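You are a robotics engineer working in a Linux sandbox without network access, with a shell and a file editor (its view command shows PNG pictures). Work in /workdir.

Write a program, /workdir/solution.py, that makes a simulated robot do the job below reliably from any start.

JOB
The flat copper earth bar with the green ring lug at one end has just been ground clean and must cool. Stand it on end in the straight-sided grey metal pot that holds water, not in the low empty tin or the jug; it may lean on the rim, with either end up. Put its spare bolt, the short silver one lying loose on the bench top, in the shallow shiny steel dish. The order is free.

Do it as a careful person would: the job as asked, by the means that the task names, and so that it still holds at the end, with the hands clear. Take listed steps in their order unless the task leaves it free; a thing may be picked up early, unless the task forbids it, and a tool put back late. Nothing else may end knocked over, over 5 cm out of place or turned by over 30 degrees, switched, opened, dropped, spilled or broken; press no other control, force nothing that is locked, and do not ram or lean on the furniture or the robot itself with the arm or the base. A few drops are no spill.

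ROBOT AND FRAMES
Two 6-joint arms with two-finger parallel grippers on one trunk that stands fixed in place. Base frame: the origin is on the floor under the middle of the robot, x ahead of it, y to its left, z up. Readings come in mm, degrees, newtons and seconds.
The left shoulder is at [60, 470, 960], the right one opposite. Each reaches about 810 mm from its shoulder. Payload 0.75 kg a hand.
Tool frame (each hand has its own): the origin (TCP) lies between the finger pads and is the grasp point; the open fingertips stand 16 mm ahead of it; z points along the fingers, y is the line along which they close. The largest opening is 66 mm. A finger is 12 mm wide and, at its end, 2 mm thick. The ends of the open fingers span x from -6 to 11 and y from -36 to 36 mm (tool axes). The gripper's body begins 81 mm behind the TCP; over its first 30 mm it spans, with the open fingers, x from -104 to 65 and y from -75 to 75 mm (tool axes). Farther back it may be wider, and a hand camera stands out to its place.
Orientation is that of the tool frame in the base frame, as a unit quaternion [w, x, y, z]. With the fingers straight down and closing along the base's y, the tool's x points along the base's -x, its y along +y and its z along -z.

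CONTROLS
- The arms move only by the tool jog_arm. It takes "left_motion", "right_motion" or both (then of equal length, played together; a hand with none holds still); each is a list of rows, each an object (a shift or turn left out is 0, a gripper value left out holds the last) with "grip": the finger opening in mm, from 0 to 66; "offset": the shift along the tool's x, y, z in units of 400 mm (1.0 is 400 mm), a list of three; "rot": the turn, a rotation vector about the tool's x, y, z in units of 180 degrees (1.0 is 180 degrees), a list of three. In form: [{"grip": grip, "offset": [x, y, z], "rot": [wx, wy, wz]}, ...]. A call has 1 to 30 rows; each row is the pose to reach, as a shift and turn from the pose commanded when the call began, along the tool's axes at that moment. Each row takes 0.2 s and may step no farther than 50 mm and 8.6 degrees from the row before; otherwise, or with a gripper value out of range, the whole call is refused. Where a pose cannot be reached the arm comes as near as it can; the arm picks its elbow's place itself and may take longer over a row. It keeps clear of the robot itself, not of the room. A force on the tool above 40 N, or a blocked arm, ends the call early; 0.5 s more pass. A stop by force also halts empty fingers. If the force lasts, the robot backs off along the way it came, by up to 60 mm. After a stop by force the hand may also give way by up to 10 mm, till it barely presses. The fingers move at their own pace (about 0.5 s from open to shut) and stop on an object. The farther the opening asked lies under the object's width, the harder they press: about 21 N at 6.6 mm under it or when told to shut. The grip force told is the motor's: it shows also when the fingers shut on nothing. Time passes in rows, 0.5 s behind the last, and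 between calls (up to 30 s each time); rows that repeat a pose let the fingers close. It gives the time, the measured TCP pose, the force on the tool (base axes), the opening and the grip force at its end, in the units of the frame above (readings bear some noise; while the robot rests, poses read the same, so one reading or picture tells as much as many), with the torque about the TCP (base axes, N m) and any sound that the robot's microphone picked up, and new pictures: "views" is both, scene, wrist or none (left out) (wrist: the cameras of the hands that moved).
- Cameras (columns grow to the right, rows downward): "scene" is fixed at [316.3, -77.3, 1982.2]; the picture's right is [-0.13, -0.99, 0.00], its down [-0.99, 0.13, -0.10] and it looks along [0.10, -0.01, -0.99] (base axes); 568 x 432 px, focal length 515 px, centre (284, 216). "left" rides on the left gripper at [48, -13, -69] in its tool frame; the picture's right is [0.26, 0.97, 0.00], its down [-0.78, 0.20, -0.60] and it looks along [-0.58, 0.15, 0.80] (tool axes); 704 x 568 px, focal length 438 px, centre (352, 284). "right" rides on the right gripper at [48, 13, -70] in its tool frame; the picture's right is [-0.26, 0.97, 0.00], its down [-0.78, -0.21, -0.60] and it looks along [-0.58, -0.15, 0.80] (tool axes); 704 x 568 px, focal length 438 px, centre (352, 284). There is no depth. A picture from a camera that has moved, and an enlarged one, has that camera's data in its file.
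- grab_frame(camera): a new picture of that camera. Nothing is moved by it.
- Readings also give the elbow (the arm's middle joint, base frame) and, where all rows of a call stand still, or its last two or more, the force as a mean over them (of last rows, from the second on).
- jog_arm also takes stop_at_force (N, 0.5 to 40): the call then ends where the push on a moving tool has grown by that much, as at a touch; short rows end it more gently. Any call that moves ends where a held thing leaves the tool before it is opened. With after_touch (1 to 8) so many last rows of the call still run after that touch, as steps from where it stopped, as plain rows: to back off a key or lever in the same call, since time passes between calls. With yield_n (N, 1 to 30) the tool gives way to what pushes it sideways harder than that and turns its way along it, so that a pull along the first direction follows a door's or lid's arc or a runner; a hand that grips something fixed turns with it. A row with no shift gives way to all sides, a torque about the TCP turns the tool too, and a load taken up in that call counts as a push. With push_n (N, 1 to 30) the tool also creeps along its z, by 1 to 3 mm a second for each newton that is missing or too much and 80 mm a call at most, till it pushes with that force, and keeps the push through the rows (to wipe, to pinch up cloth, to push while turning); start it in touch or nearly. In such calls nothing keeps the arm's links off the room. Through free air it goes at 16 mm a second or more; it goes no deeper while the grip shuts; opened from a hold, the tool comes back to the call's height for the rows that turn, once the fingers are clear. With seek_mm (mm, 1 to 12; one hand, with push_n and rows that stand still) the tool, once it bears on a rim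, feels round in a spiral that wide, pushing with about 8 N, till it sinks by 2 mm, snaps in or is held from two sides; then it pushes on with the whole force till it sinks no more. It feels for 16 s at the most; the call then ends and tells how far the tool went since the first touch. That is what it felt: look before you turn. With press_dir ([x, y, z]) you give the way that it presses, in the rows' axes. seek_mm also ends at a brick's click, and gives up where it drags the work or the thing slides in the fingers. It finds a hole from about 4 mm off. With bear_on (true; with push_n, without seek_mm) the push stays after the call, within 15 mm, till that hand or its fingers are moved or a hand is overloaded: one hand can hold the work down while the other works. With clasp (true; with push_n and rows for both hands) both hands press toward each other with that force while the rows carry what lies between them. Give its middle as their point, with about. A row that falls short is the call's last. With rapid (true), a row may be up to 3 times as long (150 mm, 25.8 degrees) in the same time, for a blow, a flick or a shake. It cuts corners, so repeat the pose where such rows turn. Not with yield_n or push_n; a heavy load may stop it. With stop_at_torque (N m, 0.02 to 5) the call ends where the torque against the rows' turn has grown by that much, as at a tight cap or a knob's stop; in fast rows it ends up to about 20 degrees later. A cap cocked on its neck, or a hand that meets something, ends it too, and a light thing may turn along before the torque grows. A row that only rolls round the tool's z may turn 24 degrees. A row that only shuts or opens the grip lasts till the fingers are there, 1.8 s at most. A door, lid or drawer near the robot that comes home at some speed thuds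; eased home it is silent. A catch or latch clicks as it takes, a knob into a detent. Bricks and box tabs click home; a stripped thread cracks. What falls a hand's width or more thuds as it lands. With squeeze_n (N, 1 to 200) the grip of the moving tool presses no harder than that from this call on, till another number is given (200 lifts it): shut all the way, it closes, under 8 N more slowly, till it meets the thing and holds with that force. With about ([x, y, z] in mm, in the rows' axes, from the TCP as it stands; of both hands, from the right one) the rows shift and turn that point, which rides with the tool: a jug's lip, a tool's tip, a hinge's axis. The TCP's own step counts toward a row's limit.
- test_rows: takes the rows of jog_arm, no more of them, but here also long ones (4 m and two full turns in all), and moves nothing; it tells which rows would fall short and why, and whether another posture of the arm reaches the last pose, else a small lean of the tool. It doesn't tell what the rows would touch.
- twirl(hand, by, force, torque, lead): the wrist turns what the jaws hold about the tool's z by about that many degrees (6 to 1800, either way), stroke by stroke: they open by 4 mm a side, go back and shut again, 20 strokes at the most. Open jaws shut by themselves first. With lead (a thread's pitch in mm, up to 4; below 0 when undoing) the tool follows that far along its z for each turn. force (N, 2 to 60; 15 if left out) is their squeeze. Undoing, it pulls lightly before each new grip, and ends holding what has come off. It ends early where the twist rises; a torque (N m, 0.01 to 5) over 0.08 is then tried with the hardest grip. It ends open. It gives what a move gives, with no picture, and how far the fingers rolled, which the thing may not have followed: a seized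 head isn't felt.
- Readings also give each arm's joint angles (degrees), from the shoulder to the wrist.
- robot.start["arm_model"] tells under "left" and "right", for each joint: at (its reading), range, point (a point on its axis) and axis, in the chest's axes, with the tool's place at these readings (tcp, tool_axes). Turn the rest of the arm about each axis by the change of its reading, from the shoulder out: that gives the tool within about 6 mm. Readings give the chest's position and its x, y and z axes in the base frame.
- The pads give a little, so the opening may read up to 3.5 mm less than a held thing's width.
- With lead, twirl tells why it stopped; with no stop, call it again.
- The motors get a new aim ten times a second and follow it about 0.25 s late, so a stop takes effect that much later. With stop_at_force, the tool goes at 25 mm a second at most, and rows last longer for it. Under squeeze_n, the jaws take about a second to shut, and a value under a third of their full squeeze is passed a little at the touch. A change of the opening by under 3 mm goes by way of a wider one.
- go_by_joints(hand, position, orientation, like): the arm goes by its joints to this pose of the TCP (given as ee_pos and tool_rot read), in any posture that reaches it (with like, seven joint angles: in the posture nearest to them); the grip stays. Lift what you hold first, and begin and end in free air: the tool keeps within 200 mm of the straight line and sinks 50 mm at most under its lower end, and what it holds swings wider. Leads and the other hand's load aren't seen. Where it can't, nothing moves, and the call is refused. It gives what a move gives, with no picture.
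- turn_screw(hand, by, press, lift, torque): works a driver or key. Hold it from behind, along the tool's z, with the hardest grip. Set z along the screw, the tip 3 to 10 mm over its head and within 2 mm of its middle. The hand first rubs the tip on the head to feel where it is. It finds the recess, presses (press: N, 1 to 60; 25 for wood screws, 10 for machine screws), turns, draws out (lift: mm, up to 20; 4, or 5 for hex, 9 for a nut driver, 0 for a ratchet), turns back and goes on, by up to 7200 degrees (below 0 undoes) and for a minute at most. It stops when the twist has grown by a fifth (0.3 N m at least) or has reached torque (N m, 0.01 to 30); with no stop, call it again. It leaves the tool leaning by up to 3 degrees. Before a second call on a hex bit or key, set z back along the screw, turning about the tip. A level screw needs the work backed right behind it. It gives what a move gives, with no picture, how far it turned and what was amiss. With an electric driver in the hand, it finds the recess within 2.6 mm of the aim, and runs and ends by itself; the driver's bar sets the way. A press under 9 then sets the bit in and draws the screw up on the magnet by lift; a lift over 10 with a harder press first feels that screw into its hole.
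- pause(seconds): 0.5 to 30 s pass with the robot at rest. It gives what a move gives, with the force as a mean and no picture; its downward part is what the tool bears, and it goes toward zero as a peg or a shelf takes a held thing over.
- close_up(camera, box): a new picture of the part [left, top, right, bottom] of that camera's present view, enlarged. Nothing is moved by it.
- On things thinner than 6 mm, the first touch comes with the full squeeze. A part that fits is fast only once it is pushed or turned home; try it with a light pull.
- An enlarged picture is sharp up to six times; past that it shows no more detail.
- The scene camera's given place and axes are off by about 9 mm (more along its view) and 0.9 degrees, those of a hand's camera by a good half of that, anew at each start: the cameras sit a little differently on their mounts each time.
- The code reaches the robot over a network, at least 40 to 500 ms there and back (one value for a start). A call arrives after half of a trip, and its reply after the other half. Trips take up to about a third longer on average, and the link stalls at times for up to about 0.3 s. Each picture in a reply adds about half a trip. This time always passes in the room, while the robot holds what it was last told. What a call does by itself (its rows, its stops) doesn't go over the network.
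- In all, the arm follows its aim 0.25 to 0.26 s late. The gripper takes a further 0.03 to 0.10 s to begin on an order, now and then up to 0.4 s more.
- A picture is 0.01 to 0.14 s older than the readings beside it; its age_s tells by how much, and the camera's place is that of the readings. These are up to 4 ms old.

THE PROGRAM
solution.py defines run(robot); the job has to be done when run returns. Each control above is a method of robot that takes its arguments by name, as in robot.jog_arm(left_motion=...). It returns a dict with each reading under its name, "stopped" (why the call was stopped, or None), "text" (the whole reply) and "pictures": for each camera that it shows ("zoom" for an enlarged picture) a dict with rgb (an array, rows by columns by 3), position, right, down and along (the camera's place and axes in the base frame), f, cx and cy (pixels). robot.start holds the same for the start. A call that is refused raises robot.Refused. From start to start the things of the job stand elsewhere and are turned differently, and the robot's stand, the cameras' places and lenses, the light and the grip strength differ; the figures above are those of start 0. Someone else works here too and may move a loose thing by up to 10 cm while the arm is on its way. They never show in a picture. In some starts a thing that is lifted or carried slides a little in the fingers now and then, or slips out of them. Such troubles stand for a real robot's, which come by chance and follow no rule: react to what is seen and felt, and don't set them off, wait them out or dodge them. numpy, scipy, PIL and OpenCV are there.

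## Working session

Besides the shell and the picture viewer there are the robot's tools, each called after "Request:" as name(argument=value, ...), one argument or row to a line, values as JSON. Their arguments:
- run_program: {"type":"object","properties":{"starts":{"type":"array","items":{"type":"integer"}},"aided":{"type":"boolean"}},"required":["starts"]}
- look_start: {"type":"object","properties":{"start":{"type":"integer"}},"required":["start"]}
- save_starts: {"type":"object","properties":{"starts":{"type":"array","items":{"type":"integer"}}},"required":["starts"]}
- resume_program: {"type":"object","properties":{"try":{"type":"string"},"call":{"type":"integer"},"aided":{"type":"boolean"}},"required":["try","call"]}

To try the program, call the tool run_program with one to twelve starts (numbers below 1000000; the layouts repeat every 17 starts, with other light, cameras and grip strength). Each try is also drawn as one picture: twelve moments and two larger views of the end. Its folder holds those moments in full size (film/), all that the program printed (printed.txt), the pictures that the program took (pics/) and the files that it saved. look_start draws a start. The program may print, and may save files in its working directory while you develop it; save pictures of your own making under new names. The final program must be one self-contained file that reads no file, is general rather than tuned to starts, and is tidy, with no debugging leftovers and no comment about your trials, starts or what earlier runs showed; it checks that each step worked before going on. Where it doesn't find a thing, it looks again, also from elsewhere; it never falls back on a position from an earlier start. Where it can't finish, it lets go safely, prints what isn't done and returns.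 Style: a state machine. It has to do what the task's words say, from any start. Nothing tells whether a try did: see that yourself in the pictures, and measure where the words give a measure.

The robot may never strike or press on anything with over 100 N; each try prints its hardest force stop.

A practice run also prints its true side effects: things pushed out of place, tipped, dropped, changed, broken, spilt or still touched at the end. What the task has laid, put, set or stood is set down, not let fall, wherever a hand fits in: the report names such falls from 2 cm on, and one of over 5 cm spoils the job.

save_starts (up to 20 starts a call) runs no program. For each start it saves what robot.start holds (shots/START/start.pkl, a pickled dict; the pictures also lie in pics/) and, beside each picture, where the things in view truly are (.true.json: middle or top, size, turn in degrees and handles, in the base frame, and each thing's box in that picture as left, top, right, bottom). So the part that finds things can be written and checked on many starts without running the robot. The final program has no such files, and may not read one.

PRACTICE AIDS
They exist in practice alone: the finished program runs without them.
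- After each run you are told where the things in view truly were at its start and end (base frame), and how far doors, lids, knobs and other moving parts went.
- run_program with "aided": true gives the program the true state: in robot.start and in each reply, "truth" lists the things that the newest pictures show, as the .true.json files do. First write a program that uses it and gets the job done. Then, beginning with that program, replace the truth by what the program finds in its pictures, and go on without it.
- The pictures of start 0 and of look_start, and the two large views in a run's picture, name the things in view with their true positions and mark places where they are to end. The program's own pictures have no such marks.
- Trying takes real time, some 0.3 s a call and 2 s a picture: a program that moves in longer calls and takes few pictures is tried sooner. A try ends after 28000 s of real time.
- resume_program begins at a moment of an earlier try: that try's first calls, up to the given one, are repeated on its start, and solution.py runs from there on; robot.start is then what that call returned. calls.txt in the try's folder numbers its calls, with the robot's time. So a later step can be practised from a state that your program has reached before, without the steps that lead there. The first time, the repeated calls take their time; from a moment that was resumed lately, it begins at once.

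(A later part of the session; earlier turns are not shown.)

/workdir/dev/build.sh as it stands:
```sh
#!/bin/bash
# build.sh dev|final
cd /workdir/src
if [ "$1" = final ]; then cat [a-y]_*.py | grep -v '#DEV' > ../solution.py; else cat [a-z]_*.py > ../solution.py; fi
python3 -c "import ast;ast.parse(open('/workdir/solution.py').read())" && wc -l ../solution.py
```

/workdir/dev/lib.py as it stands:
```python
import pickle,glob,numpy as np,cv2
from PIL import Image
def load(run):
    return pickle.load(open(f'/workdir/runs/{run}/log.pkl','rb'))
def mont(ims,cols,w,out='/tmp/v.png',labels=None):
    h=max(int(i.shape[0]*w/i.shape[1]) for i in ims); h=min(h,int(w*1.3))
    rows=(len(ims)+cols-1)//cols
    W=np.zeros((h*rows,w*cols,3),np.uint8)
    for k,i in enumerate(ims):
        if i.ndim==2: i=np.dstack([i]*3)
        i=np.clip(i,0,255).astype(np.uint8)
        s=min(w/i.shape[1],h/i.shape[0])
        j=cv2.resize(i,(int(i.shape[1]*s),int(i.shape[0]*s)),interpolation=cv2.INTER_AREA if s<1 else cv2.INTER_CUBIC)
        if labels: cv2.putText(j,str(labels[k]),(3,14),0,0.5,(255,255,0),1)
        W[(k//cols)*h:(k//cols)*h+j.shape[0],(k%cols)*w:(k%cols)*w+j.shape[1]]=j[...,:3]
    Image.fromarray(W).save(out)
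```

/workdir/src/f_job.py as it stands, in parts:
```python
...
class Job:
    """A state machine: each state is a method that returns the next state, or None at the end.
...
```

```bash
cd /workdir; cat src/e_hand.py src/z_dev.py; cat dev/s.sh dev/pics.py
```

```text
# ---------------------------------------------------------------- one arm

class Setback(Exception):
    """A step did not work; the bench has to be looked over again."""


class Hand:
    """One arm. Poses are true ones, in the map; `shift` and `twist` hold the readings' error."""

    WRIST, UPPER_ARM, FOREARM = 200.0, 305.8, 300.0

    def __init__(self, robot, side):
        self.robot, self.side = robot, side
        self.shoulder = np.add(robot.start["arm_model"][side]["point"][1], robot.start["chest position"])
        self.shift, self.twist = np.zeros(3), np.eye(3)
        self.mounts, self.margin = [], 0
        self.holding = None
        self.take(robot.start)
        self.order = self.read

    def take(self, reply):
        w, x, y, z = reply[self.side + "_tool_rot"]
        self.read = Pose(np.array(reply[self.side + "_ee_pos"], float), Rotation.from_quat([x, y, z, w]).as_matrix())
        self.opening = reply[self.side + "_grip_width"]
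        self.reply = reply

    @property
    def pose(self):
        return Pose(self.read.p + self.shift, self.twist @ self.read.R)

    def as_read(self, pose):
        return Pose(pose.p - self.shift, self.twist.T @ pose.R)

    def outward(self, point):
        return azimuth(point - self.shoulder)

    def room(self, pose):
        """About how many mm the arm is from its nearest limit or singular posture at this pose."""
        wrist = pose.p - self.shift - self.WRIST * pose.R[:, 2] - self.shoulder
        reach = np.linalg.norm(wrist)
        cosine = (reach ** 2 + self.FOREARM ** 2 - self.UPPER_ARM ** 2) / (2 * reach * self.FOREARM)
        rise = np.arcsin(wrist[2] / reach) - np.arccos(min(cosine, 1))
        x, y, z = (np.cos(rise) * along(azimuth(wrist)) + np.sin(rise) * UP) @ pose.R
        pitch, spin = np.arccos(z) / DEG, abs(np.arctan2(y, -x)) / DEG
        return min(598 - reach, 4 * (123 - pitch), 3 * (pitch - 15), 3 * (168 - spin)) - self.margin

    def within_reach(self, pose):
        """The pose, drawn toward the shoulder as far as the arm needs."""
        inward = -along(self.outward(pose.p))
        options = [Pose(pose.p + d * inward, pose.R) for d in range(0, 200, 10)]
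        return max(options, key=lambda option: min(self.room(option), 10))

    def path(self, a, b, step, turn):
        """Poses on the straight way from a to b that turn the way round which the wrist allows."""
        def split(pose):
            _, _, z, w = Rotation.from_matrix(pose.R @ FINGERS_DOWN).as_quat()
            radial = self.outward(pose.p - self.WRIST * pose.R[:, 2])
            heading = radial + wrap(2 * np.arctan2(z, w) - radial)
            return np.r_[pose.p, heading, rotation_vector(pose.R @ FINGERS_DOWN @ rotation(-heading * UP))]

        start, change = split(a), split(b) - split(a)
        count = int(max(np.linalg.norm(change[:3]) / step, (abs(change[3]) + np.linalg.norm(change[4:])) / turn)) + 1
        return [Pose(x[:3], rotation(x[4:]) @ rotation(x[3] * UP) @ FINGERS_DOWN)
                for x in start + change * np.linspace(0, 1, count + 1)[1:, None]]

    def play(self, poses, grip=None, **options):
        """Command these poses (as the arm reads them), one a row."""
        for first in range(0, len(poses), 30):
            part = poses[first:first + 30]
            rows = [{"offset": (self.order.R.T @ (pose.p - self.order.p) / 400).tolist(),
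                     "rot": (rotation_vector(self.order.R.T @ pose.R) / np.pi).tolist()} for pose in part]
            if grip is not None:
                rows[0]["grip"] = float(grip)
            try:
                self.take(self.robot.jog_arm(**{self.side + "_motion": rows}, **options))
            except self.robot.Refused as refusal:
                raise Setback(f"the {self.side} arm refused to move: {refusal}") from refusal
            fell_short = np.linalg.norm(self.read.p - part[-1].p) > 30 or "short" in self.reply["text"]
            self.order = self.read if self.reply["stopped"] or fell_short else part[-1]
            trace(self)  #DEV
            if self.holding and self.opening < 1.5:
                lost, self.holding = self.holding, None
                raise Setback(f"the {lost} has slipped out of the fingers")
            if self.reply["stopped"]:
                raise Setback(f"the {self.side} arm was stopped: {self.reply['stopped']}")
            if fell_short and not close(self.read, poses[-1]):
                self.margin = min(self.margin + 10, 40)
                raise Setback(f"the {self.side} arm does not reach where it was sent")

    def move(self, target, step=35, turn=7.5 * DEG, **options):
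        self.play(self.path(self.order, self.as_read(target), step, turn), **options)

    def nudge(self, target, step=12, **options):
        """Move by just what is missing to the target, so that the joints' lag is made up for."""
        goal = self.as_read(target)
        self.play(self.path(self.order, Pose(self.order.p + goal.p - self.read.p, goal.R @ self.read.R.T @ self.order.R),
                            step, 4 * DEG), **options)

    def rise(self, height, step=20, **options):
        self.move(self.within_reach(raised(self.pose, height)), step, **options)

    def squeeze(self, force=200, rows=3):
        self.play([self.order] * rows, 0, squeeze_n=force)

    def let_go(self, opening):
        self.holding = None
        self.play([self.order] * 4, opening, squeeze_n=200)

    def lower_to_touch(self, gap, doubt):
        """Go down in small steps till the hand stops following, then take the pressure off.

        The touch is expected `gap` below, give or take `doubt`. Returns how much of the gap is left.
        """
        heights = [self.read.p[2]]
        for _ in range(40):
            self.play([raised(self.order, -2)] * 2)
            heights.append(self.read.p[2])
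            left = gap - (heights[0] - heights[-1])
            idle_steps = sum(height - heights[-1] < 1.2 for height in heights[:-1])
            if idle_steps >= (3 if left < doubt else 9) or left < -1.5 * doubt:
                break
        self.play([raised(self.order, 2 * idle_steps + 1)] * 2)
        note("touch", left)  #DEV
        return left

    def camera(self):
        """A new picture, with the camera's place in the tool frame and the fingers left out."""
        self.play([self.order], views="wrist")
        view = View(self.reply["pictures"][self.side])
        view = view.moved(self.read.R.T @ (view.p - self.read.p), self.read.R.T @ view.R)
        if not self.holding and len(self.mounts) < 4:
            self.mounts.append(fit_mount(view, self.opening))
            note("mount", self.mounts[-1])  #DEV
        best = max(fit for _, fit in self.mounts)
        view.p = view.p + np.median([shift for shift, fit in self.mounts if fit >= min(best, 0.7 * best)], 0)
        for side in (-1, 1):
            view.hide(finger_corners(side, self.opening, 65))
        return view

    def look(self, bench_map, doubt=30, local=None):
        """A picture placed in the map; where it fits the map, it also corrects the hand's pose."""
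        local = local or self.camera()
        guess = local.moved(self.pose.p + self.pose.R @ local.p, self.pose.R @ local.R)
        view = register(guess, bench_map, doubt) or register(guess, bench_map, 90) or guess
        R = view.R @ local.R.T
        shift, twist = view.p - R @ local.p - self.read.p, R @ self.read.R.T
        if abs(shift[2]) < 35 and np.linalg.norm(rotation_vector(twist)) < 16 * DEG:
            self.shift, self.twist = shift, twist
        else:
            view = guess
        note("look", "UNSURE" if view is guess else "", self.shift, np.degrees(rotation_vector(self.twist)), getattr(register, "info", None), "pose", self.pose.p)  #DEV
        keep("view", (view, local, self.pose))  #DEV
        return view

    def park(self):
        """Stand beside the work, out of the fixed camera's way; what is held stays over the bench."""
        side = np.sign(self.shoulder[1])
        target = Pose(np.array([430, 450 * side, 1140] if self.holding else [280, 490 * side, 1160.0]), tool_axes(0, 0))
        if np.linalg.norm(self.order.p - target.p) > 30:
            self.play(self.path(self.order, target, 40, 7.5 * DEG), None if self.holding else 66)


# ---------------------------------------------------------------- choosing poses

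ENTRY_HEIGHT = POT.height + 38
Grasp = namedtuple("Grasp", "turn tilt")
Stance = namedtuple("Stance", "turn entry_lean final_lean")


def hand_hull(opening):
    """Points on the outside of the fingers, the gripper's body and its camera, in the tool frame."""
    points = []
    for back in np.linspace(0, 97, 7):
        half = opening / 2 + 2 + 0.42 * back
        points += product((-1 - min(0.35 * back, 30), 9 + min(0.2 * back, 20)), (-half, 0, half), [16 - back])
    points += product(np.linspace(-104, 65, 8), np.linspace(-75, 75, 7), (-81, -111))
    points += product((45, 70), (-35, 0, 35), [-60])
    return np.array(points)


def clearance(pose, opening, vessels):
    """Least distance from the hand to these vessels, each given with its centre."""
    points = pose.p + hand_hull(opening) @ pose.R.T
    gaps = [np.hypot(np.maximum(np.hypot(*(points - centre)[:, :2].T) - vessel.radius, 0),
                     np.maximum(points[:, 2] - BENCH_Z - vessel.height, 0)).min() for vessel, centre in vessels]
    return min(gaps, default=np.inf)


def shortfall(value, wanted):
    return max(wanted - value, 0) ** 2 / wanted


def tips_at(point, axes):
    """The pose with these axes whose lowest fingertip edge is at the point."""
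    x = 4.2 + np.clip(-axes[2, 0] / (8 * DEG), -1, 1) * 4.8
    return Pose(point - axes @ [x, 0, 16], axes)


def choose_grasp(hand, spot, yaw, opening, vessels, dislike):
    """The turn from the thing's yaw, and the tilt, with which to pinch it at the spot."""
    def cost(grasp):
        pose = tips_at(spot, tool_axes(yaw + grasp.turn, grasp.tilt))
        room = min(hand.room(pose), hand.room(raised(pose, 40)))
        return (dislike(grasp) + 200 * abs(np.sin(grasp.turn)) + shortfall(room, 40)
                + 5 * shortfall(clearance(pose, opening, vessels), 30))

    turns = np.add.outer([0, 180], [0, -15, 15]).ravel() * DEG
    return min((Grasp(*pair) for pair in product(turns, np.arange(-20, 31, 10) * DEG)), key=cost)


def standing(hand, hold, pot, stance, height):
    """The hand's pose with the bar's foot so high over the pot's floor and its top leaning toward the arm.

    High up the foot is over the middle of the pot; low down the bar all but touches the rim.
    """
    heading = hand.outward(pot.centre) + stance.turn
    lean = np.interp(height, (30, ENTRY_HEIGHT), (stance.final_lean, stance.entry_lean))
    axes = tool_axes(heading, -lean - hold.bend)
    toward_rim = np.interp(height, (30, 75), (38 - (POT.height - POT.floor) * np.tan(stance.final_lean), 0))
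    return Pose(pot.centre + toward_rim * along(heading) + (POT.floor + height) * UP - axes @ hold.foot, axes)


def choose_stance(hand, pot, bend):
    """From which side and at what lean to bring the bar into the pot: as upright as the arm's reach allows."""
    hold = Hold(bend, BAR_INSET, 5, 0, 0)
    present_turn = wrap(azimuth(-hand.pose.R[:, 0]) - hand.outward(hand.pose.p))

    def cost(stance):
        room = min(hand.room(standing(hand, hold, pot, stance, height)) for height in (0, 30, 75, ENTRY_HEIGHT))
        return (abs(stance.entry_lean / DEG - 16) + 2 * stance.final_lean / DEG + shortfall(room, 50)
                + 5 * abs(stance.turn - present_turn))

    options = product(np.outer([-1, 1], np.arange(130, 161, 10)).ravel(), np.arange(16, 41, 4), (5, 20, 30))
    return min((Stance(*np.radians(option)) for option in options), key=cost)




# ---- dev harness
import pickle as _pk, time as _time, sys as _sys, traceback as _tb
_LOG, _TXT = [], []
np.set_printoptions(precision=1, suppress=True, linewidth=200)
def note(*a):
    _TXT.append(' '.join(str(round(float(x), 2)) if isinstance(x, (float, np.floating)) else str(x) for x in a))
def keep(tag, x):
    if tag == 'view':
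        x = dict(p=x[0].p, R=x[0].R, lp=x[1].p, lR=x[1].R, pose=tuple(x[2]))
    _LOG.append((tag, x))
def trace(h):
    d, k = h.reply, h.side
    extra = [l[:160] for l in d['text'].split('\n') if not l.startswith(('left_', 'right_', 'time_s', 'chest', 'truth', 'stops so')) and 'joints allow' not in l and l.strip()]
    if not d.get("pictures"): note(f"  [{len(_LOG)-1}] {k[0]} t={d['time_s']:.0f} p={h.pose.p} lag={h.read.p-h.order.p} F={d[k+'_ft_force']} w={h.opening} q={np.delete(d[k+'_joint angles'],2).round().astype(int)}", extra or '')
class _Spy:
    def __init__(s, r): s._r = r; s.start = r.start; s.Refused = r.Refused; _LOG.append(('start', r.start))
    def __getattr__(s, n):
        f = getattr(s._r, n)
        def call(**k):
            o = f(**k); _LOG.append((n, o))
            if o.get('pictures'):
                t = [t for t in o.get('truth', []) if t['name'] in ('copper earth bar', 'bolt')]
                note(f'  [{len(_LOG)-1}] pic', list(o['pictures']), [(x['name'][-4:], x['centre'], x['yaw'], x['tilt'], x['foot_top_z']) for x in t if x['foot_top_z'][1] > 880] or '')
            return o
        return call
_run = run
def run(robot):
    try:
        _run(_Spy(robot))
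    except Exception:
        note(_tb.format_exc()); print(_tb.format_exc()[-300:])
    note('cpu', _time.process_time())
    open('trace.txt', 'w').write('\n'.join(_TXT)); _pk.dump(_LOG, open('log.pkl', 'wb'))
#!/bin/bash
python3 /workdir/dev/sum.py $@ | grep -v "^back_off" | sed -E 's/SETBACK (.{30}).*/SETBACK \1/; s/bolt_in_dish/BD/g; s/bar_in_pot/BP/g' | cut -c1-300
from lib import *
import sys
run=sys.argv[1]; cols=int(sys.argv[2]); w=int(sys.argv[3]); L=load(run)
idx=[int(a) for a in sys.argv[4:]]
mont([list(L[i][1]['pictures'].values())[0]['rgb'] for i in idx],cols,w,labels=idx)
```

```bash
cd /workdir; cat src/a_geom.py src/b_view.py
```

```text
"""Stand the copper earth bar in the quench pot and put its spare bolt in the steel dish.

The fixed camera's picture of the bench is the map. Each picture of a hand camera is matched to the
wood grain of that map, which tells where the fingers truly are. Lengths are in mm, angles in radians.
"""
from collections import Counter, namedtuple
from copy import copy
from functools import partial
from itertools import product

import cv2
import numpy as np
from scipy.ndimage import map_coordinates
from scipy.optimize import least_squares, minimize
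from scipy.signal import fftconvolve
from scipy.spatial.transform import Rotation

Pose = namedtuple("Pose", "p R")
Thing = namedtuple("Thing", "centre yaw score")
Vessel = namedtuple("Vessel", "radius height floor circles")

BENCH_Z = 860.0
WORK_AREA = (np.array([270.0, -600.0]), np.array([720.0, 600.0]))
POT = Vessel(47.5, 100, 4, circles=((45.3, 99, 1.0), (43, 62, 0.3)))
DISH = Vessel(75, 42, 13, circles=((73.5, 40, 1.0), (62, 14, 1.0)))
BAR_LENGTH, BAR_WIDTH, RING_RADIUS = 172.0, 18.0, 12.5
BOLT_LENGTH, BOLT_WIDTH = 55.0, 10.0

UP = np.array([0.0, 0.0, 1.0])
FINGERS_DOWN = np.diag([-1.0, 1.0, -1.0])
DEG = np.pi / 180


# ---------------------------------------------------------------- geometry

def rotation(vector):
    return Rotation.from_rotvec(vector).as_matrix()


def rotation_vector(matrix):
    return Rotation.from_matrix(matrix).as_rotvec()


def wrap(angle):
    return (angle + np.pi) % (2 * np.pi) - np.pi


def along(yaw):
    return np.array([np.cos(yaw), np.sin(yaw), 0.0])


def azimuth(vector):
    return np.arctan2(vector[1], vector[0])


def apart(a, b):
    """Level distance between two points."""
    return np.hypot(a[0] - b[0], a[1] - b[1])


def raised(pose, height):
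    return Pose(pose.p + height * UP, pose.R)


def close(a, b):
    """Whether two poses differ by no more than the soft joints may lag."""
    return np.linalg.norm(a.p - b.p) < 30 and np.linalg.norm(rotation_vector(a.R.T @ b.R)) < 8 * DEG


def tool_axes(heading, tilt):
    """Tool with its -x side toward the heading and its fingers tilted from straight down toward it."""
    return rotation(heading * UP) @ rotation([0, -tilt, 0]) @ FINGERS_DOWN


def placed(shape, x, y, yaw):
    """Points of a flat shape, turned by yaw and moved to (x, y)."""
    c, s = np.cos(yaw), np.sin(yaw)
    return np.stack([x + c * shape[..., 0] - s * shape[..., 1], y + s * shape[..., 0] + c * shape[..., 1]], -1)


def climb(score, start, steps):
    """The nearest peak of a score, and its height."""
    start, steps = np.asarray(start, float), np.asarray(steps, float)
    simplex = np.vstack([np.zeros(len(start)), np.eye(len(start))])
    best = minimize(lambda d: -score(start + d * steps), simplex[0], method="Nelder-Mead",
                    options={"initial_simplex": simplex, "xatol": 0.03, "fatol": 1e-4})
    return start + best.x * steps, -best.fun


# ---------------------------------------------------------------- pictures

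def blur(image, sigma):
    if sigma < 6:
        return cv2.GaussianBlur(image, (0, 0), sigma)
    size = image.shape[1::-1]
    small = cv2.resize(image, [max(int(3 * s / sigma), 2) for s in size], interpolation=cv2.INTER_AREA)
    return cv2.resize(cv2.GaussianBlur(small, (0, 0), 3), size)


def disc(radius):
    return cv2.getStructuringElement(cv2.MORPH_ELLIPSE, (2 * int(radius) + 1,) * 2)


def sample(image, pixels):
    return map_coordinates(image, [pixels[..., 1], pixels[..., 0]], order=1, mode="nearest")


class Grid:
    """A level raster over a part of the bench."""

    def __init__(self, low, high, step):
        self.low, self.step = np.array(low[:2], float), step
        self.shape = tuple(np.ceil((np.array(high[:2]) - self.low) / step).astype(int)[::-1])

    def points(self, z):
        rows, cols = np.indices(self.shape)
        return np.dstack([self.low[0] + cols * self.step, self.low[1] + rows * self.step, np.full(self.shape, z)])

    def to_xy(self, pixels):
        return self.low + np.asarray(pixels, float) * self.step

    def to_pixels(self, xy):
        return (np.asarray(xy, float)[..., :2] - self.low) / self.step

    def distances(self, centre):
        return np.linalg.norm(self.points(0)[..., :2] - centre[:2], axis=2)

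    def offsets(self, radius):
        """The x and y offsets of the cells of a filter kernel."""
        n = int(radius / self.step) + 1
        return np.mgrid[-n:n + 1, -n:n + 1][::-1] * self.step

    def peaks(self, score, spacing, most):
        score = score.astype(np.float32)
        rows, cols = np.nonzero((score >= cv2.dilate(score, disc(spacing / self.step))) & (score > 0))
        order = np.argsort(-score[rows, cols])[:most]
        return [(self.to_xy([cols[i], rows[i]]), float(score[rows[i], cols[i]])) for i in order]


class View:
    """A picture with the place of its camera."""

    def __init__(self, picture):
        self.rgb = np.ascontiguousarray(picture["rgb"][..., :3])
        self.size = np.array(self.rgb.shape[1::-1])
        self.f = float(picture["f"])
        self.centre = np.array([picture["cx"], picture["cy"]], float) - 0.5
        u, _, vt = np.linalg.svd(np.column_stack([picture["right"], picture["down"], picture["along"]]))
        self.p, self.R = np.array(picture["position"], float), u @ vt
        red = blur(self.rgb[..., 0], 1.0)
        dark = cv2.morphologyEx((red < 0.42 * np.percentile(red, 85)).astype(np.uint8), cv2.MORPH_OPEN, disc(5))
        self.lit = 1.0 - cv2.dilate(dark, disc(4)).astype(np.float32)
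        self.clear = np.ones_like(self.lit)

    def moved(self, p, R):
        other = copy(self)
        other.p, other.R = p, R
        return other

    def hide(self, corners):
        """Leave out what a convex body with these corners covers."""
        hull = cv2.convexHull(np.clip(self.project(corners), -1e4, 1e4).round().astype(np.int32))
        covered = cv2.fillConvexPoly(np.zeros(self.lit.shape, np.uint8), hull, 1)
        self.clear = self.clear * (1 - cv2.dilate(covered, disc(4)))
        self.lit = self.lit * self.clear

    def project(self, points):
        local = (np.asarray(points, float) - self.p) @ self.R
        return self.centre + self.f * local[..., :2] / np.maximum(local[..., 2:], 1e-3)

    def on_level(self, pixels, z):
        flat = (np.asarray(pixels, float) - self.centre) / self.f
        rays = np.concatenate([flat, np.ones_like(flat[..., :1])], -1) @ self.R.T
        return self.p + rays * (z - self.p[2]) / np.minimum(rays[..., 2:], -1e-3)

    def flatten(self, grid, z):
        """The logarithms of the colours as they lie on level z, where they are seen, and where well lit."""
        points = grid.points(z)
        pixels = self.project(points).astype(np.float32)
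        seen, lit = (cv2.remap(mask, pixels, None, cv2.INTER_LINEAR) > 0.9 for mask in (self.clear, self.lit))
        shrink = grid.step * self.f / np.linalg.norm(points[seen].mean(0) - self.p) if seen.any() else 1
        image = blur(self.rgb, 0.4 * shrink) if shrink > 1.2 else self.rgb
        rgb = cv2.remap(image, pixels, None, cv2.INTER_LINEAR, borderMode=cv2.BORDER_REPLICATE)
        return np.log(rgb.astype(np.float32) + 10), seen, lit


def tints(logs):
    """Red over green, and green over blue."""
    return np.dstack([logs[..., 0] - logs[..., 1], logs[..., 1] - logs[..., 2]])


def wood_tint(tint):
    """The commonest of the warm tints in a list."""
    if len(tint) < 10:
        return np.zeros(2, np.float32)
    warmth = tint.sum(1)
    low, high = np.percentile(warmth, [55, 85])
    wood = np.median(tint[(warmth >= low) & (warmth <= high)], 0)
    for _ in range(3):
        wood = np.average(tint, 0, np.exp(-((tint - wood) ** 2).sum(1) / 0.05 ** 2) + 1e-9)
    return wood.astype(np.float32)


class Top:
    """A view laid flat on one level, its colours told as differences from the wood around."""

    def __init__(self, view, grid, z):
        self.grid = grid
        logs, self.seen, self.lit = view.flatten(grid, z)
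        tint, light = tints(logs), logs.mean(2)
        tint -= wood_tint(tint[::3, ::3][self.lit[::3, ::3]])
        weight = (np.maximum(np.exp(-(tint ** 2).sum(2) / 0.08 ** 2) - 0.15, 0) * self.lit).astype(np.float32)
        share = blur(weight, 35 / grid.step)
        tint -= blur(tint * weight[..., None], 35 / grid.step) / (share[..., None] + 0.03)
        self.red, self.yellow = tint[..., 0] * self.seen, tint[..., 1] * self.seen
        self.bright = (light - blur(light * weight, 35 / grid.step) / (share + 1e-6)) * (share > 0.01)
        self.steel = np.clip(np.minimum(-1.3 * self.red, -self.yellow) / 0.09, 0, 1)

    def at(self, image, xy):
        return sample(image, self.grid.to_pixels(xy))

    def mean(self, image, where):
        return cv2.filter2D(image.astype(np.float32), -1, (where / where.sum()).astype(np.float32))

    def ring_mean(self, image, inner, outer):
        radius = np.hypot(*self.grid.offsets(outer))
        return self.mean(image, (radius >= inner) & (radius <= outer))


# ---------------------------------------------------------------- matching a hand's picture to the map

def grain(view, grid, coarse):
    """The wood's pattern on the bench top, freed of light and shade, and where it is valid."""
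    logs, _, lit = view.flatten(grid, BENCH_Z)
    valid = lit.astype(np.float32)

    def smooth(image, mm):
        return cv2.GaussianBlur(image * valid, (0, 0), mm / grid.step) / (
            cv2.GaussianBlur(valid, (0, 0), mm / grid.step) + 1e-4)

    level = logs.mean(2)
    band = (smooth(level, grid.step) - smooth(level, coarse)) * valid
    return np.tanh(band / np.sqrt(smooth(band * band, 1.5 * coarse) + 1e-4) / 1.5), valid


def match_patches(seen, seen_valid, known, known_valid, half, reach):
    """Pairs of cells (seen column, row, known column, row) around which two patterns agree."""
    def vertex(before, best, after):
        return 0.5 * (after - before) / max(2 * best - before - after, 1e-6)

    known = cv2.copyMakeBorder(known, reach, reach, reach, reach, cv2.BORDER_CONSTANT)
    stride = max(int(np.sqrt(seen_valid.sum() / 300)), int(0.4 * half))
    pairs = []
    for r, c in product(*(range(half, n - half, stride) for n in seen.shape)):
        box = np.s_[r - half:r + half + 1, c - half:c + half + 1]
        if seen_valid[box].mean() < 0.75 or known_valid[box].mean() < 0.3:
            continue
        area = known[r - half:r + half + 2 * reach + 1, c - half:c + half + 2 * reach + 1]
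        score = cv2.matchTemplate(area, seen[box], cv2.TM_CCOEFF_NORMED)
        _, best, _, (x, y) = cv2.minMaxLoc(score)
        if best > 0.4 and 0 < x < 2 * reach and 0 < y < 2 * reach:
            pairs.append([c, r, c + x - reach + vertex(*score[y, x - 1:x + 2]),
                          r + y - reach + vertex(*score[y - 1:y + 2, x])])
    return np.array(pairs).reshape(-1, 4)


def footprint(view):
    """Corners of the part of the bench top that the view shows clearly and from near by."""
    rows, cols = np.nonzero(view.lit[::8, ::8])
    points = view.on_level(np.c_[cols, rows] * 8, BENCH_Z)[:, :2]
    height = view.p[2] - BENCH_Z
    points = points[np.linalg.norm(points - view.p[:2], axis=1) < min(2.5 * height + 40, height + 170)]
    return (points.min(0), points.max(0)) if len(points) > 100 else None


def register(guess, bench_map, doubt):
    """The view with its camera moved to where its wood grain fits the map, or None if it fits nowhere."""
    scale = np.clip((guess.p[2] - BENCH_Z) / 200, 0.5, 1.3)
    stages = scale * np.array([[2.5, 14, 32, doubt, 6], [1.5, 9, 24, 12, 2.5], [1.0, 6, 18, 5, 1.0]])
    view, change = guess, np.zeros(6)

    def shifted(x):
        return guess.moved(guess.p + x[:3], rotation(x[3:]) @ guess.R)

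    for step, coarse, half, reach, tolerance in stages:
        box = footprint(view)
        if box is None:
            return None
        grid = Grid(box[0] - reach, box[1] + reach, step)
        known, known_valid = np.zeros((2, *grid.shape), np.float32)
        for part in bench_map:
            pattern, valid = grain(part, grid, coarse)
            known, known_valid = np.where(valid > 0, pattern, known), np.maximum(known_valid, valid)
        pairs = match_patches(*grain(view, grid, coarse), known, known_valid, int(half / step), int(reach / step))
        if len(pairs) < 15:
            return None
        here, there = grid.to_xy(pairs[:, :2]), grid.to_xy(pairs[:, 2:])
        pixels = view.project(np.c_[here, np.full(len(here), BENCH_Z)])
        good = cv2.estimateAffinePartial2D(here, there, ransacReprojThreshold=1.5 * tolerance + 1)[1].ravel() > 0

        def misses(x):
            return shifted(x).on_level(pixels, BENCH_Z)[:, :2] - there

        for _ in range(3):
            change = least_squares(lambda x: np.r_[misses(x)[good].ravel() * 2 / tolerance, x[:3] / 20, x[3:] / 0.06],
                                   change, loss="cauchy", x_scale=[1] * 3 + [0.005] * 3).x
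            good = np.linalg.norm(misses(change), axis=1) < 1.5 * tolerance
        if good.sum() < 15:
            return None
        view = shifted(change)
    register.info = (len(good), int(good.sum()))  #DEV
    return view if good.mean() > 0.55 else None


def finger_corners(side, opening, length):
    """Corners of the last part of a finger, in the tool frame."""
    return np.array([[x, side * (opening / 2 + y), 16 - back] for back in (0, length)
                     for x in (9 + 0.2 * back, -0.7 - 0.35 * back) for y in (0.1 * back - 0.5, 1.8 + 0.44 * back)])


def finger_outline(opening):
    """Short pieces of the fingers' outline as the hand camera sees it, in the tool frame."""
    pieces = []
    for side in (-1, 1):
        corners = finger_corners(side, opening, 27)
        for edge, count in (([5, 1], 14), ([0, 2], 8), ([2, 6], 14)):
            a, b = corners[edge][::-side]
            t = np.linspace(0.1, 0.9, count)[:, None]
            pieces.append(np.stack([a + t * (b - a), a + (t + 0.01) * (b - a)], 1))
    return np.concatenate(pieces)


def fit_mount(view, opening):
    """How far a camera (given in the tool frame) sits off its stated place, and how well the fingers fit."""
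    outline = finger_outline(opening)
    red = view.rgb[..., 0].astype(np.float32) + 10

    def contrast(shifts, image, gap):
        pixels = view.project(outline[None] - np.atleast_2d(shifts)[:, None, None])
        ahead = pixels[:, :, 1] - pixels[:, :, 0]
        normal = ahead[..., ::-1] * [1, -1] / np.linalg.norm(ahead, axis=-1, keepdims=True)
        outer, inner = (sample(image, pixels[:, :, 0] + g * normal) for g in (gap, -gap))
        return (np.clip(outer - inner, -0.5, 1.0) - np.clip(inner - 4.6, 0, 1)).mean(1)

    steps = np.arange(-15, 15.1, 1.5)
    shifts = np.array(list(product(steps, steps, np.arange(-15, 19, 3.0))))
    soft, sharp = np.log(blur(red, 2)), blur(red, 0.8) / 100 + 3.5
    shift = shifts[contrast(shifts, soft, 5).argmax()]
    shift, _ = climb(lambda x: contrast(x, soft, 2.5)[0], shift, [1, 1, 1])
    shift, _ = climb(lambda x: contrast(x, sharp, 1.0)[0], shift, [1, 1, 1])
    return shift, contrast(shift, blur(np.log(red), 1), 3)[0]
```

```bash
cd /workdir; cat src/c_find.py src/d_held.py; ls; ls tries | tail -30; cat dev/sum.py dev/lib.py
```

```text
# ---------------------------------------------------------------- finding the things

def ranked(things):
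    return sorted(things, key=lambda thing: -thing.score)


def edge_field(view, grid, z):
    """The edges on level z as complex numbers (strength up to 1, twice their normal's angle), and where seen."""
    logs, seen, _ = view.flatten(grid, z)
    layers = blur(np.dstack([logs.mean(2), 1.5 * (logs[..., 0] - logs[..., 2])]), 0.8)
    gy, gx = np.gradient(layers, grid.step, axis=(0, 1))
    return ((gx + 1j * gy) ** 2).sum(2) / ((gx ** 2 + gy ** 2).sum(2) + 0.03 ** 2) * seen, seen


def circle_score(view, grid, radius, z):
    """For each centre, how well the edges on level z follow a circle of that radius (1 at the most)."""
    field, seen = edge_field(view, grid, z)
    dx, dy = grid.offsets(radius + 5)
    weight = np.exp(-0.5 * ((np.hypot(dx, dy) - radius) / max(1.5, grid.step)) ** 2)
    weight /= weight.sum()
    shown = np.maximum(fftconvolve(seen, weight, "same"), 0.55)
    return fftconvolve(field, weight * np.exp(-2j * np.arctan2(dy, dx)), "same").real / shown


def find_vessel(vessel, view, low, high, step):
    """Round steel vessels whose rim, and water line or floor, have the right sizes and heights."""
    grid = Grid(low - vessel.radius, high + vessel.radius, step)
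    top = Top(view, grid, BENCH_Z + vessel.height)
    score = np.average([circle_score(view, grid, r, BENCH_Z + z) for r, z, _ in vessel.circles], 0,
                       [weight for _, _, weight in vessel.circles])
    score *= 1 - 0.5 * top.ring_mean(np.maximum(1 - 1.5 * top.steel, 0) * top.seen, 0, 0.85 * vessel.radius)
    return [Thing(np.r_[xy, BENCH_Z], 0.0, s) for xy, s in grid.peaks(score, 20, 3)]


def outline(*sides):
    """Points and outward normals along straight sides, each given as (from, to, normal, points)."""
    points = np.concatenate([np.linspace(a, b, n) for a, b, _, n in sides])
    return points, np.concatenate([np.tile(normal, (n, 1)) for _, _, normal, n in sides]).astype(float)


BOLT_OUTLINE = outline(((-25, 5), (18, 5), (0, 1), 15), ((-25, -5), (18, -5), (0, -1), 15),
                       ((-27.5, -2), (-27.5, 2), (-1, 0), 2), ((27.5, -6), (27.5, 6), (1, 0), 4),
                       ((23, 8.5), (26, 8.5), (0, 1), 2), ((23, -8.5), (26, -8.5), (0, -1), 2))
BAR_OUTLINE = outline(((-84, 9), (58, 9), (0, 1), 25), ((-84, -9), (58, -9), (0, -1), 25),
                      ((-86, -6), (-86, 6), (-1, 0), 6), ((86, -3), (86, 3), (1, 0), 3),
                      ((71, 12.5), (76, 12.5), (0, 1), 3), ((71, -12.5), (76, -12.5), (0, -1), 3))


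def fit_bolt(top, place):
    """The bolt's outline moved from a rough place (x, y, yaw toward the head) onto the edges of the steel."""
    points, normals = BOLT_OUTLINE

    def contrast(x):
        inner, outer = (top.at(top.steel, placed(points + gap * normals, *x)) for gap in (-2.5, 2.5))
        return (inner - outer).mean()

    place, score = climb(contrast, place, [1.5, 1.5, 0.06])
    return Thing(np.r_[place[:2], BENCH_Z], place[2], score)


def find_bolt(view, low, high, step):
    """Short steel rods with a head and with bare wood round them."""
    top = Top(view, Grid(low - 45, high + 45, step), BENCH_Z + 8)
    not_wood = np.clip((np.hypot(top.red, top.yellow) - 0.03) / 0.09, 0, 1)
    offsets = np.dstack(top.grid.offsets(41))
    yaws, scores = np.arange(0, 180, 12) * DEG, []
    for yaw in yaws:
        u, v = np.abs(placed(offsets, 0, 0, -yaw)).transpose(2, 0, 1)
        body = ((u < 26) & (v < 4.5)) * (1 + (u > 16))
        around = ((u < 28) & (v > 10) & (v < 16)) + 2 * ((u > 32) & (u < 41) & (v < 6))
        scores.append(top.mean(top.steel, body) - 1.1 * top.mean(not_wood, around))
    scores, found = np.array(scores), []
    for xy, alone in top.grid.peaks(scores.max(0), 20, 4):
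        col, row = top.grid.to_pixels(xy).round().astype(int)
        yaw = yaws[scores[:, row, col].argmax()]
        bolt = ranked(fit_bolt(top, np.r_[xy, yaw + turn]) for turn in (0, np.pi))[0]
        found.append(bolt._replace(score=(2 * bolt.score + alone) / 3))
    return ranked(found)


def fit_bar(top, place):
    """The bar's outline moved from a rough place (x, y, yaw toward the ring) onto the edges near it."""
    points, normals = BAR_OUTLINE
    lit = top.lit.astype(np.float32)

    def contrast(x, gap):
        inner, outer = (placed(points + g * normals, *x) for g in (-gap, gap))
        steps = [weight * (top.at(layer, inner) - top.at(layer, outer))
                 for layer, weight in ((top.red, 1), (top.yellow, 0.7), (top.bright, 0.3))]
        shown = top.at(lit, inner) * top.at(lit, outer)
        return (np.tanh(np.linalg.norm(steps, axis=0) / 0.15) * shown), shown

    for gap in (3, max(1.5, 0.8 * top.grid.step)):
        place, _ = climb(lambda x: contrast(x, gap)[0].mean(), place, [1.5, 1.5, 0.015])
    edges, shown = contrast(place, 2.5)
    return Thing(np.r_[place[:2], BENCH_Z], place[2], edges.sum() / max(shown.sum(), 0.3 * len(shown)))


def ring_score(top):
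    """For each place, how much it looks like the middle of the bar's green ring."""
    green = np.clip(np.minimum(top.yellow, 0) - top.red, -0.1, 0.5) * top.lit
    return top.ring_mean(green, 6, 12) - top.ring_mean(np.maximum(green, 0), 15, 21)


def find_bar(view, low, high, step):
    """Green rings with a copper strip running from them."""
    top = Top(view, Grid(low - 100, high + 100, step), BENCH_Z + 4)
    copper = 0.3 * np.minimum(np.abs(top.red), 0.2) + 0.7 * np.clip(top.red, 0, 0.2)
    strip = np.dstack(np.meshgrid(np.arange(-156, -14, 4.0), [-15, -5, 0, 5, 15]))
    yaws, found = np.arange(0, 360, 1.0) * DEG, []
    for ring, score in top.grid.peaks(ring_score(top), 15, 4):
        values = top.at(copper, placed(strip, *ring, yaws[:, None, None]))
        contrast = (values[:, 1:4].mean(1) - values[:, [0, 4]].max(1)).mean(1)
        best = contrast.argmax()
        if score > 0.08 and contrast[best] > 0.015:
            middle = ring - (BAR_LENGTH / 2 - RING_RADIUS) * along(yaws[best])[:2]
            bar = fit_bar(top, np.r_[middle, yaws[best]])
            found.append(bar._replace(score=bar.score * min(score / 0.16, 1)))
    return ranked(found)


Finder = namedtuple("Finder", "search least")
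FINDERS = {"pot": Finder(partial(find_vessel, POT), 0.4), "dish": Finder(partial(find_vessel, DISH), 0.33),
           "bar": Finder(find_bar, 0.45), "bolt": Finder(find_bolt, 0.68)}


def find_near(name, view, centre, radius, step=0.8, strictness=1.0):
    """The named thing, if the view shows it within the radius of that place."""
    search, least = FINDERS[name]
    found = [thing for thing in search(view, centre[:2] - radius, centre[:2] + radius, step)
             if apart(thing.centre, centre) < radius]
    note("find", name, [(t.centre[:2].round(), round(np.degrees(t.yaw)), round(float(t.score), 2)) for t in found[:2]])  #DEV
    return found[0] if found and found[0].score >= strictness * least else None


def trace_again(name, view, thing):
    """The lying thing's outline fitted anew to a view from close by; None if it no longer fits."""
    fit, height = (fit_bolt, 8) if name == "bolt" else (fit_bar, 4)
    found = fit(Top(view, Grid(thing.centre - 110, thing.centre + 110, 0.7), BENCH_Z + height),
                np.r_[thing.centre[:2], thing.yaw])
    note("again", found.centre - thing.centre, np.degrees(found.yaw - thing.yaw), found.score)  #DEV
    return found if found.score > 0.5 else None


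def bolt_in_dish(view, dish):
    """The bolt on the dish's floor, known by its two straight sides, or None."""
    grid = Grid(dish.centre - 65, dish.centre + 65, 0.8)
    field = edge_field(view, grid, BENCH_Z + DISH.floor + 7)[0] * (grid.distances(dish.centre) < 58)
    offsets, found = np.dstack(grid.offsets(27)), []
    for yaw in np.arange(0, 180, 4) * DEG:
        u, v = placed(offsets, 0, 0, -yaw).transpose(2, 0, 1)
        across = -(field * np.exp(-2j * yaw)).real
        sides = [np.exp(-0.5 * (v - side * 0.45 * BOLT_WIDTH) ** 2) * (abs(u) < 23) for side in (-1, 1)]
        score = np.minimum(*(cv2.filter2D(across, -1, side / side.sum()) for side in sides))
        _, best, _, cell = cv2.minMaxLoc(score)
        found.append(Thing(np.r_[grid.to_xy(cell), BENCH_Z + DISH.floor], yaw, best))
    bolt = ranked(found)[0]
    note("bolt_in_dish", bolt.score)  #DEV
    return bolt if bolt.score > 0.42 else None


def bar_in_pot(view, pot):
    """Whether copper rises out of the pot's mouth, with the green ring nowhere outside it."""
    top = Top(view, Grid(pot.centre - 150, pot.centre + 150, 1.0), BENCH_Z + POT.height)
    distance = top.grid.distances(pot.centre)
    note("bar_in_pot", (top.red[distance < POT.radius] > 0.08).sum(), ring_score(top)[distance > POT.radius + 25].max())  #DEV
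    return (top.red[distance < POT.radius] > 0.08).sum() > 40 and ring_score(top)[distance > POT.radius + 25].max() < 0.14


# ---------------------------------------------------------------- the bar in the hand and in the pot

BAR_INSET = 35.0
STRIP_CORNERS = np.array(list(product((-2, 2), (-BAR_WIDTH / 2, BAR_WIDTH / 2), (0, BAR_LENGTH - 22))))
RING_CORNERS = np.array([[x, RING_RADIUS * np.sin(a), BAR_LENGTH - RING_RADIUS * (1 + np.cos(a))]
                         for x in (-2, 2) for a in np.arange(0, 360, 30) * DEG])


class Hold(namedtuple("Hold", "bend stub x y skew")):
    """The bar in the tool frame: it passes the fingertips at (x, y), bent from z toward -x, `stub` from its end."""

    def points(self, on_bar):
        """Points given as (along the bar's thickness, along its width, from its plain end)."""
        c, s = np.cos(self.bend), np.sin(self.bend)
        axes = np.array([[c, 0, s], [0, 1, 0], [-s, self.skew, c]])
        return (np.asarray(on_bar) - [0, 0, self.stub]) @ axes + [self.x, self.y, 14]

    @property
    def foot(self):
        return self.points([0, 0, BAR_LENGTH])


def bar_colours(view):
    """How much each pixel looks like copper, and like the green of the ring (each from 0 to 1)."""
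    tint = tints(np.log(blur(view.rgb, 1.0).astype(np.float32) + 10))
    red, yellow = np.moveaxis(tint - wood_tint(tint[::5, ::5][view.lit[::5, ::5] > 0]), -1, 0)
    copper = np.clip((red - 0.7 * np.maximum(yellow, 0) - 0.02) / 0.08, 0, 1)
    green = np.clip((1.2 * np.minimum(yellow, 0) - red - 0.04) / 0.1, 0, 1)
    return copper, green


def sum_under(view, image, corners):
    """The sum of an image over the pixels that a convex body covers."""
    hull = cv2.convexHull(np.clip(view.project(corners), -2000, 2000).astype(np.float32))[:, 0]
    low = np.clip(hull.min(0), 0, view.size - 1).astype(int)
    high = np.clip(hull.max(0) + 2, low + 1, view.size).astype(int)
    part = image[low[1]:high[1], low[0]:high[0]]
    mask = cv2.fillConvexPoly(np.zeros(part.shape, np.uint8), (16 * (hull - low)).astype(np.int32), 255, cv2.LINE_AA, 4)
    return float(np.einsum("ij,ij", part, mask.astype(np.float32))) / 255


def find_hold(view):
    """How the bar lies in the fingers, from a hand camera's view in the tool frame; None if it is not there."""
    copper, green = bar_colours(view)
    strip = np.maximum(copper, 0.5 * green) * 1.6 - 0.6 * (view.rgb.min(2) < 235)
    strip, ring = np.minimum(strip, 1).astype(np.float32), 6 * green - 0.1
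    usual, spread = np.array([0, BAR_INSET, 5, 0, 0]), np.array([np.inf, 15, 4, 2, 2 * DEG])

    def score(x):
        hold = Hold(*x)
        return (sum_under(view, strip, hold.points(STRIP_CORNERS)) + sum_under(view, ring, hold.points(RING_CORNERS))
                - 40 * (((x - usual) / spread) ** 2).sum())

    starts = sorted(map(np.array, product(np.arange(-40, 70, 2.5) * DEG, range(10, 50, 6), (1, 5, 9), [0], [0])), key=score)
    x, value = max((climb(score, x, [2 * DEG, 3, 1.5, 1, DEG]) for x in starts[-6:]), key=lambda pair: pair[1])
    note("hold", np.degrees(x[0]), x[1:4], np.degrees(x[4]), round(value))  #DEV
    return Hold(*x) if value > 500 else None


dev
pics
runs
shots
solution.py
src
start0
import sys,glob,re
for r in sys.argv[1:]:
  for d in sorted(glob.glob(f'/workdir/runs/{r}*'),key=lambda d:int(d.split('start')[1])):
    print('####',d[14:]); out=[]
    try: T=open(d+'/trace.txt').read().split('\n')
    except Exception: print('no trace'); continue
    for l in T:
        l=re.sub(r'np.float(32|64)','',l); l=re.sub(' +',' ',l).replace('[ ','[')
        if l.startswith('=='): out.append('\n'+l[3:]+':')
        elif l.startswith('hold'): w=l.replace('[','').replace(']','').split(); out.append('h%.0f/%.0f/%.0f'%tuple(map(float,w[1:4])))
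        elif l.startswith('find'):
            m=re.findall(r', (\d\.\d+)\)',l); out.append(l.split()[1]+'='+(m[0] if m else '-'))
        elif l.startswith('again'): out.append('a'+l.split()[-1])
        elif re.match(r'SETBACK|grasp|place|touch|miss|Trace|\w*Error|cpu|bolt_in|bar_in',l): out.append(l[:150])
        elif 'UNSURE' in l: out.append('UNSURE')
        elif re.search(r"\] \['",l) and ' pic ' not in l: out.append(l.split()[0]+'!'+l[l.index("['"):][:110])
        elif "(' bar'" in l and 'zoom' not in l:
            m=re.search(r"\(' bar', \[[^]]*\], ([^,]*), ([^,]*), \[([^,]*),",l); out.append('<%s %.0f>'%(m[2],float(m[3])))
    print(' '.join(out).strip())
import pickle,glob,numpy as np,cv2
from PIL import Image
def load(run):
    return pickle.load(open(f'/workdir/runs/{run}/log.pkl','rb'))
def mont(ims,cols,w,out='/tmp/v.png',labels=None):
    h=max(int(i.shape[0]*w/i.shape[1]) for i in ims); h=min(h,int(w*1.3))
    rows=(len(ims)+cols-1)//cols
    W=np.zeros((h*rows,w*cols,3),np.uint8)
    for k,i in enumerate(ims):
        if i.ndim==2: i=np.dstack([i]*3)
        i=np.clip(i,0,255).astype(np.uint8)
        s=min(w/i.shape[1],h/i.shape[0])
        j=cv2.resize(i,(int(i.shape[1]*s),int(i.shape[0]*s)),interpolation=cv2.INTER_AREA if s<1 else cv2.INTER_CUBIC)
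        if labels: cv2.putText(j,str(labels[k]),(3,14),0,0.5,(255,255,0),1)
        W[(k//cols)*h:(k//cols)*h+j.shape[0],(k%cols)*w:(k%cols)*w+j.shape[1]]=j[...,:3]
    Image.fromarray(W).save(out)ls: cannot access 'tries': No such file or directory
```

```bash
cd /workdir; ls runs | tail -30; head -40 runs/018_start45/calls.txt | cut -c1-200; cat runs/018_start45/printed.txt
```

```text
011_start26
011_start28
011_start32
012_start2
012_start34
012_start35
012_start37
012_start38
012_start39
013_start34
014_start34
015_start40
015_start41
015_start42
015_start44
015_start46
015_start47
015_start48
015_start50
016_start50
017_start50
018_start43
018_start45
018_start49
018_start52
018_start53
018_start58
018_start59
018_start63
019_start45
1 2.2 s jog_arm
2 2.4 s grab_frame
3 4.2 s close_up
4 6.3 s close_up
5 7.7 s close_up
6 8.4 s close_up
7 10.8 s jog_arm
8 11.6 s jog_arm
9 17.7 s jog_arm
10 18.6 s jog_arm
11 22.8 s jog_arm
12 23.7 s jog_arm
13 27.6 s jog_arm
14 28.5 s jog_arm
15 32.8 s jog_arm
16 33.9 s jog_arm
17 35.0 s jog_arm
18 36.1 s jog_arm
19 37.1 s jog_arm
20 38.6 s jog_arm
21 40.6 s jog_arm
22 42.7 s jog_arm
23 43.5 s jog_arm
24 44.8 s jog_arm
25 47.1 s jog_arm
26 47.3 s grab_frame
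27 47.9 s close_up
28 49.2 s close_up
29 49.9 s close_up
30 52.3 s jog_arm
31 53.2 s jog_arm
32 59.0 s jog_arm
33 59.9 s jog_arm
34 65.3 s jog_arm
35 66.2 s jog_arm
36 71.1 s jog_arm
37 72.0 s jog_arm
38 75.1 s jog_arm
39 76.2 s jog_arm
40 77.3 s jog_arm
place_bolt: the bolt has slipped out of the fingers
back_off: the right arm was stopped: stopped in row 1 (right hand): the held thing left the tool; the commanded pose is now the measured one
The bolt is in the dish.
The bar is in the pot.
```

```bash
cd /workdir; python3 - <<'E'
import pickle
L=pickle.load(open('runs/018_start45/log.pkl','rb'))
s=L[0][1]; print(s.keys()); print(s['arm_model']['left']['point'][1], s['arm_model']['right']['point'][1], s['chest position'])
print(L[24][1].keys())
E
cat >> src/z_dev.py <<'E'
MODE = "resume_bolt"
_Job_init = Job.__init__
def _init(self, robot):
    if "arm_model" not in robot.start:
        robot.start = dict(robot.start, arm_model={"left": {"point": [None, [60, 470, 0]]}, "right": {"point": [None, [60, -470, 0]]}})
    _Job_init(self, robot)
    if MODE == "resume_bolt":
        self.tries["bolt"] = 1
Job.__init__ = _init
E
dev/build.sh dev
```

```text
dict_keys(['stopped', 'text', 'time_s', 'left_ee_pos', 'left_tool_rot', 'left_ft_force', 'left_torque', 'left_grip_width', 'left_finger_force', 'left_joint angles', 'left_elbow', 'right_ee_pos', 'right_tool_rot', 'right_ft_force', 'right_torque', 'right_grip_width', 'right_finger_force', 'right_joint angles', 'right_elbow', 'chest position', 'chest axes', 'truth', 'pictures', 'arm_model'])
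[60.0, 470.0, 0.0] [60.0, -470.0, 0.0] [-0.2, 0.2, 959.8]
dict_keys(['stopped', 'text', 'time_s', 'left_ee_pos', 'left_tool_rot', 'left_ft_force', 'left_mean force', 'left_torque', 'left_grip_width', 'left_finger_force', 'left_joint angles', 'left_elbow', 'right_ee_pos', 'right_tool_rot', 'right_ft_force', 'right_mean force', 'right_torque', 'right_grip_width', 'right_finger_force', 'right_joint angles', 'right_elbow', "right joints allow a turn about the tool's z of", 'chest position', 'chest axes', 'truth', 'pictures'])
1193 ../solution.py
```

Request:
resume_program(
  try="018_start45",
  call=24,
  aided=true,
)

```text
start 45: the program ran to its end; ended at 374 s after 186 calls; force stops 3, the hardest at 46 N; side effects: bolt was dropped, not set down; bolt was let fall 9 cm into its place; picture: runs/020_start45/film.png
truly, at the start (base frame, mm): copper earth bar middle [433.0, 237.0, 862.0], turned 140.0 degrees; quench pot middle [379.0, 43.0, 910.0], turned 89.0 degrees; bolt middle [422.0, -375.0, 868.0], turned 22.0 degrees; steel parts dish middle [368.0, -223.0, 881.0], turned -127.0 degrees; stone cover middle [325.0, 667.0, 975.0], turned to 0.0 degrees (shut 0.0, open 85.0); plaited rope middle [471.0, 758.0, 971.0]; sanding block middle [575.0, -175.0, 875.0], turned -32.0 degrees; plaited rope middle [582.0, 684.0, 949.0]; plaited rope middle [500.0, 785.0, 986.0]; plaited rope middle [476.0, 804.0, 982.0]; steel base plate middle [610.0, -295.0, 865.0], turned -90.0 degrees; bit case lid middle [581.0, 763.0, 991.0], turned to -0.0 degrees (shut 0.0, open 110.0); upturned wooden box middle [509.0, 779.0, 910.0], turned -90.0 degrees; pliers handle middle [575.0, 779.0, 1004.0], turned to 0.0 degrees (shut 0.0, open 30.0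); bit case middle [579.0, 763.0, 973.0], turned -82.0 degrees
truly, at the end (base frame, mm): copper earth bar middle [349.0, 67.0, 949.0], turned -34.0 degrees; quench pot middle [379.0, 43.0, 910.0], turned 89.0 degrees; bolt middle [387.0, -237.0, 881.0], turned 97.0 degrees; steel parts dish middle [371.0, -220.0, 881.0], turned -127.0 degrees; stone cover middle [325.0, 667.0, 975.0], turned to 0.0 degrees (shut 0.0, open 85.0); vice jaw middle [258.0, -685.0, 930.0], slid to 0.0 (shut 0.0, open 80.0); vice screw bar middle [183.0, -685.0, 906.0], turned to 0.0 degrees (shut 0.0, open 200.0); plaited rope middle [582.0, 684.0, 949.0]; upturned wooden box middle [509.0, 779.0, 910.0], turned -90.0 degrees
truly, parts that move: stone cover turns from 0 (shut) to 85 (open) degrees: 0 at the start, 0 to 0 on the way, 0 at the end; bit case lid turns from 0 (shut) to 110 (open) degrees: -0 at the start, -0 to -0 on the way, -0 at the end; pliers handle turns from 0 (shut) to 30 (open) degrees: 0 at the start, 0 to 0 on the way, 0 at the end; vice jaw slides from 0 (shut) to 80 (open) mm: 0 at the start, 0 to 0 on the way, 0 at the end; vice screw bar turns from 0 (shut) to 200 (open) degrees: 0 at the start, 0 to 0 on the way, 0 at the end; rag drawer slides from 0 (shut) to 320 (open) mm: 0 at the start, 0 to 0 on the way, 0 at the end; jack release valve turns from 0 (shut) to 180 (open) degrees: 0 at the start, 0 to 0 on the way, 0 at the end; jack pump lever turns from -8 (shut) to 40 (open) degrees: -0 at the start, -0 to -0 on the way, -0 at the end
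pick_bolt: the right arm does not reach where it was sent
back_off: the right arm does not reach where it was sent
pick_bolt: the right arm does not reach where it was sent
back_off: the right arm does not reach where it was sent
pick_bolt: the bolt is not where it was
pick_bolt: the right arm does not reach where it was sent
pick_bolt: the right arm was stopped: stopped in row 2 (right hand): the force on the tool passed its limit at 46 N (the readings are from after the stop); the commanded pose is now the measured one
pick_bolt: the right arm was stopped: stopped in row 2 (right hand): the force on the tool passed its limit at 46 N (the readings are from after the stop); the commanded pose is now the measured one
pick_bolt: the right arm was stopped: stopped in row 2 (right hand): the force on the tool passed its limit at 44 N (the readings are from after the stop); the commanded pose is now the measured one
NOT DONE: the bolt is not seen in the dish.
The bar is in the pot.
```

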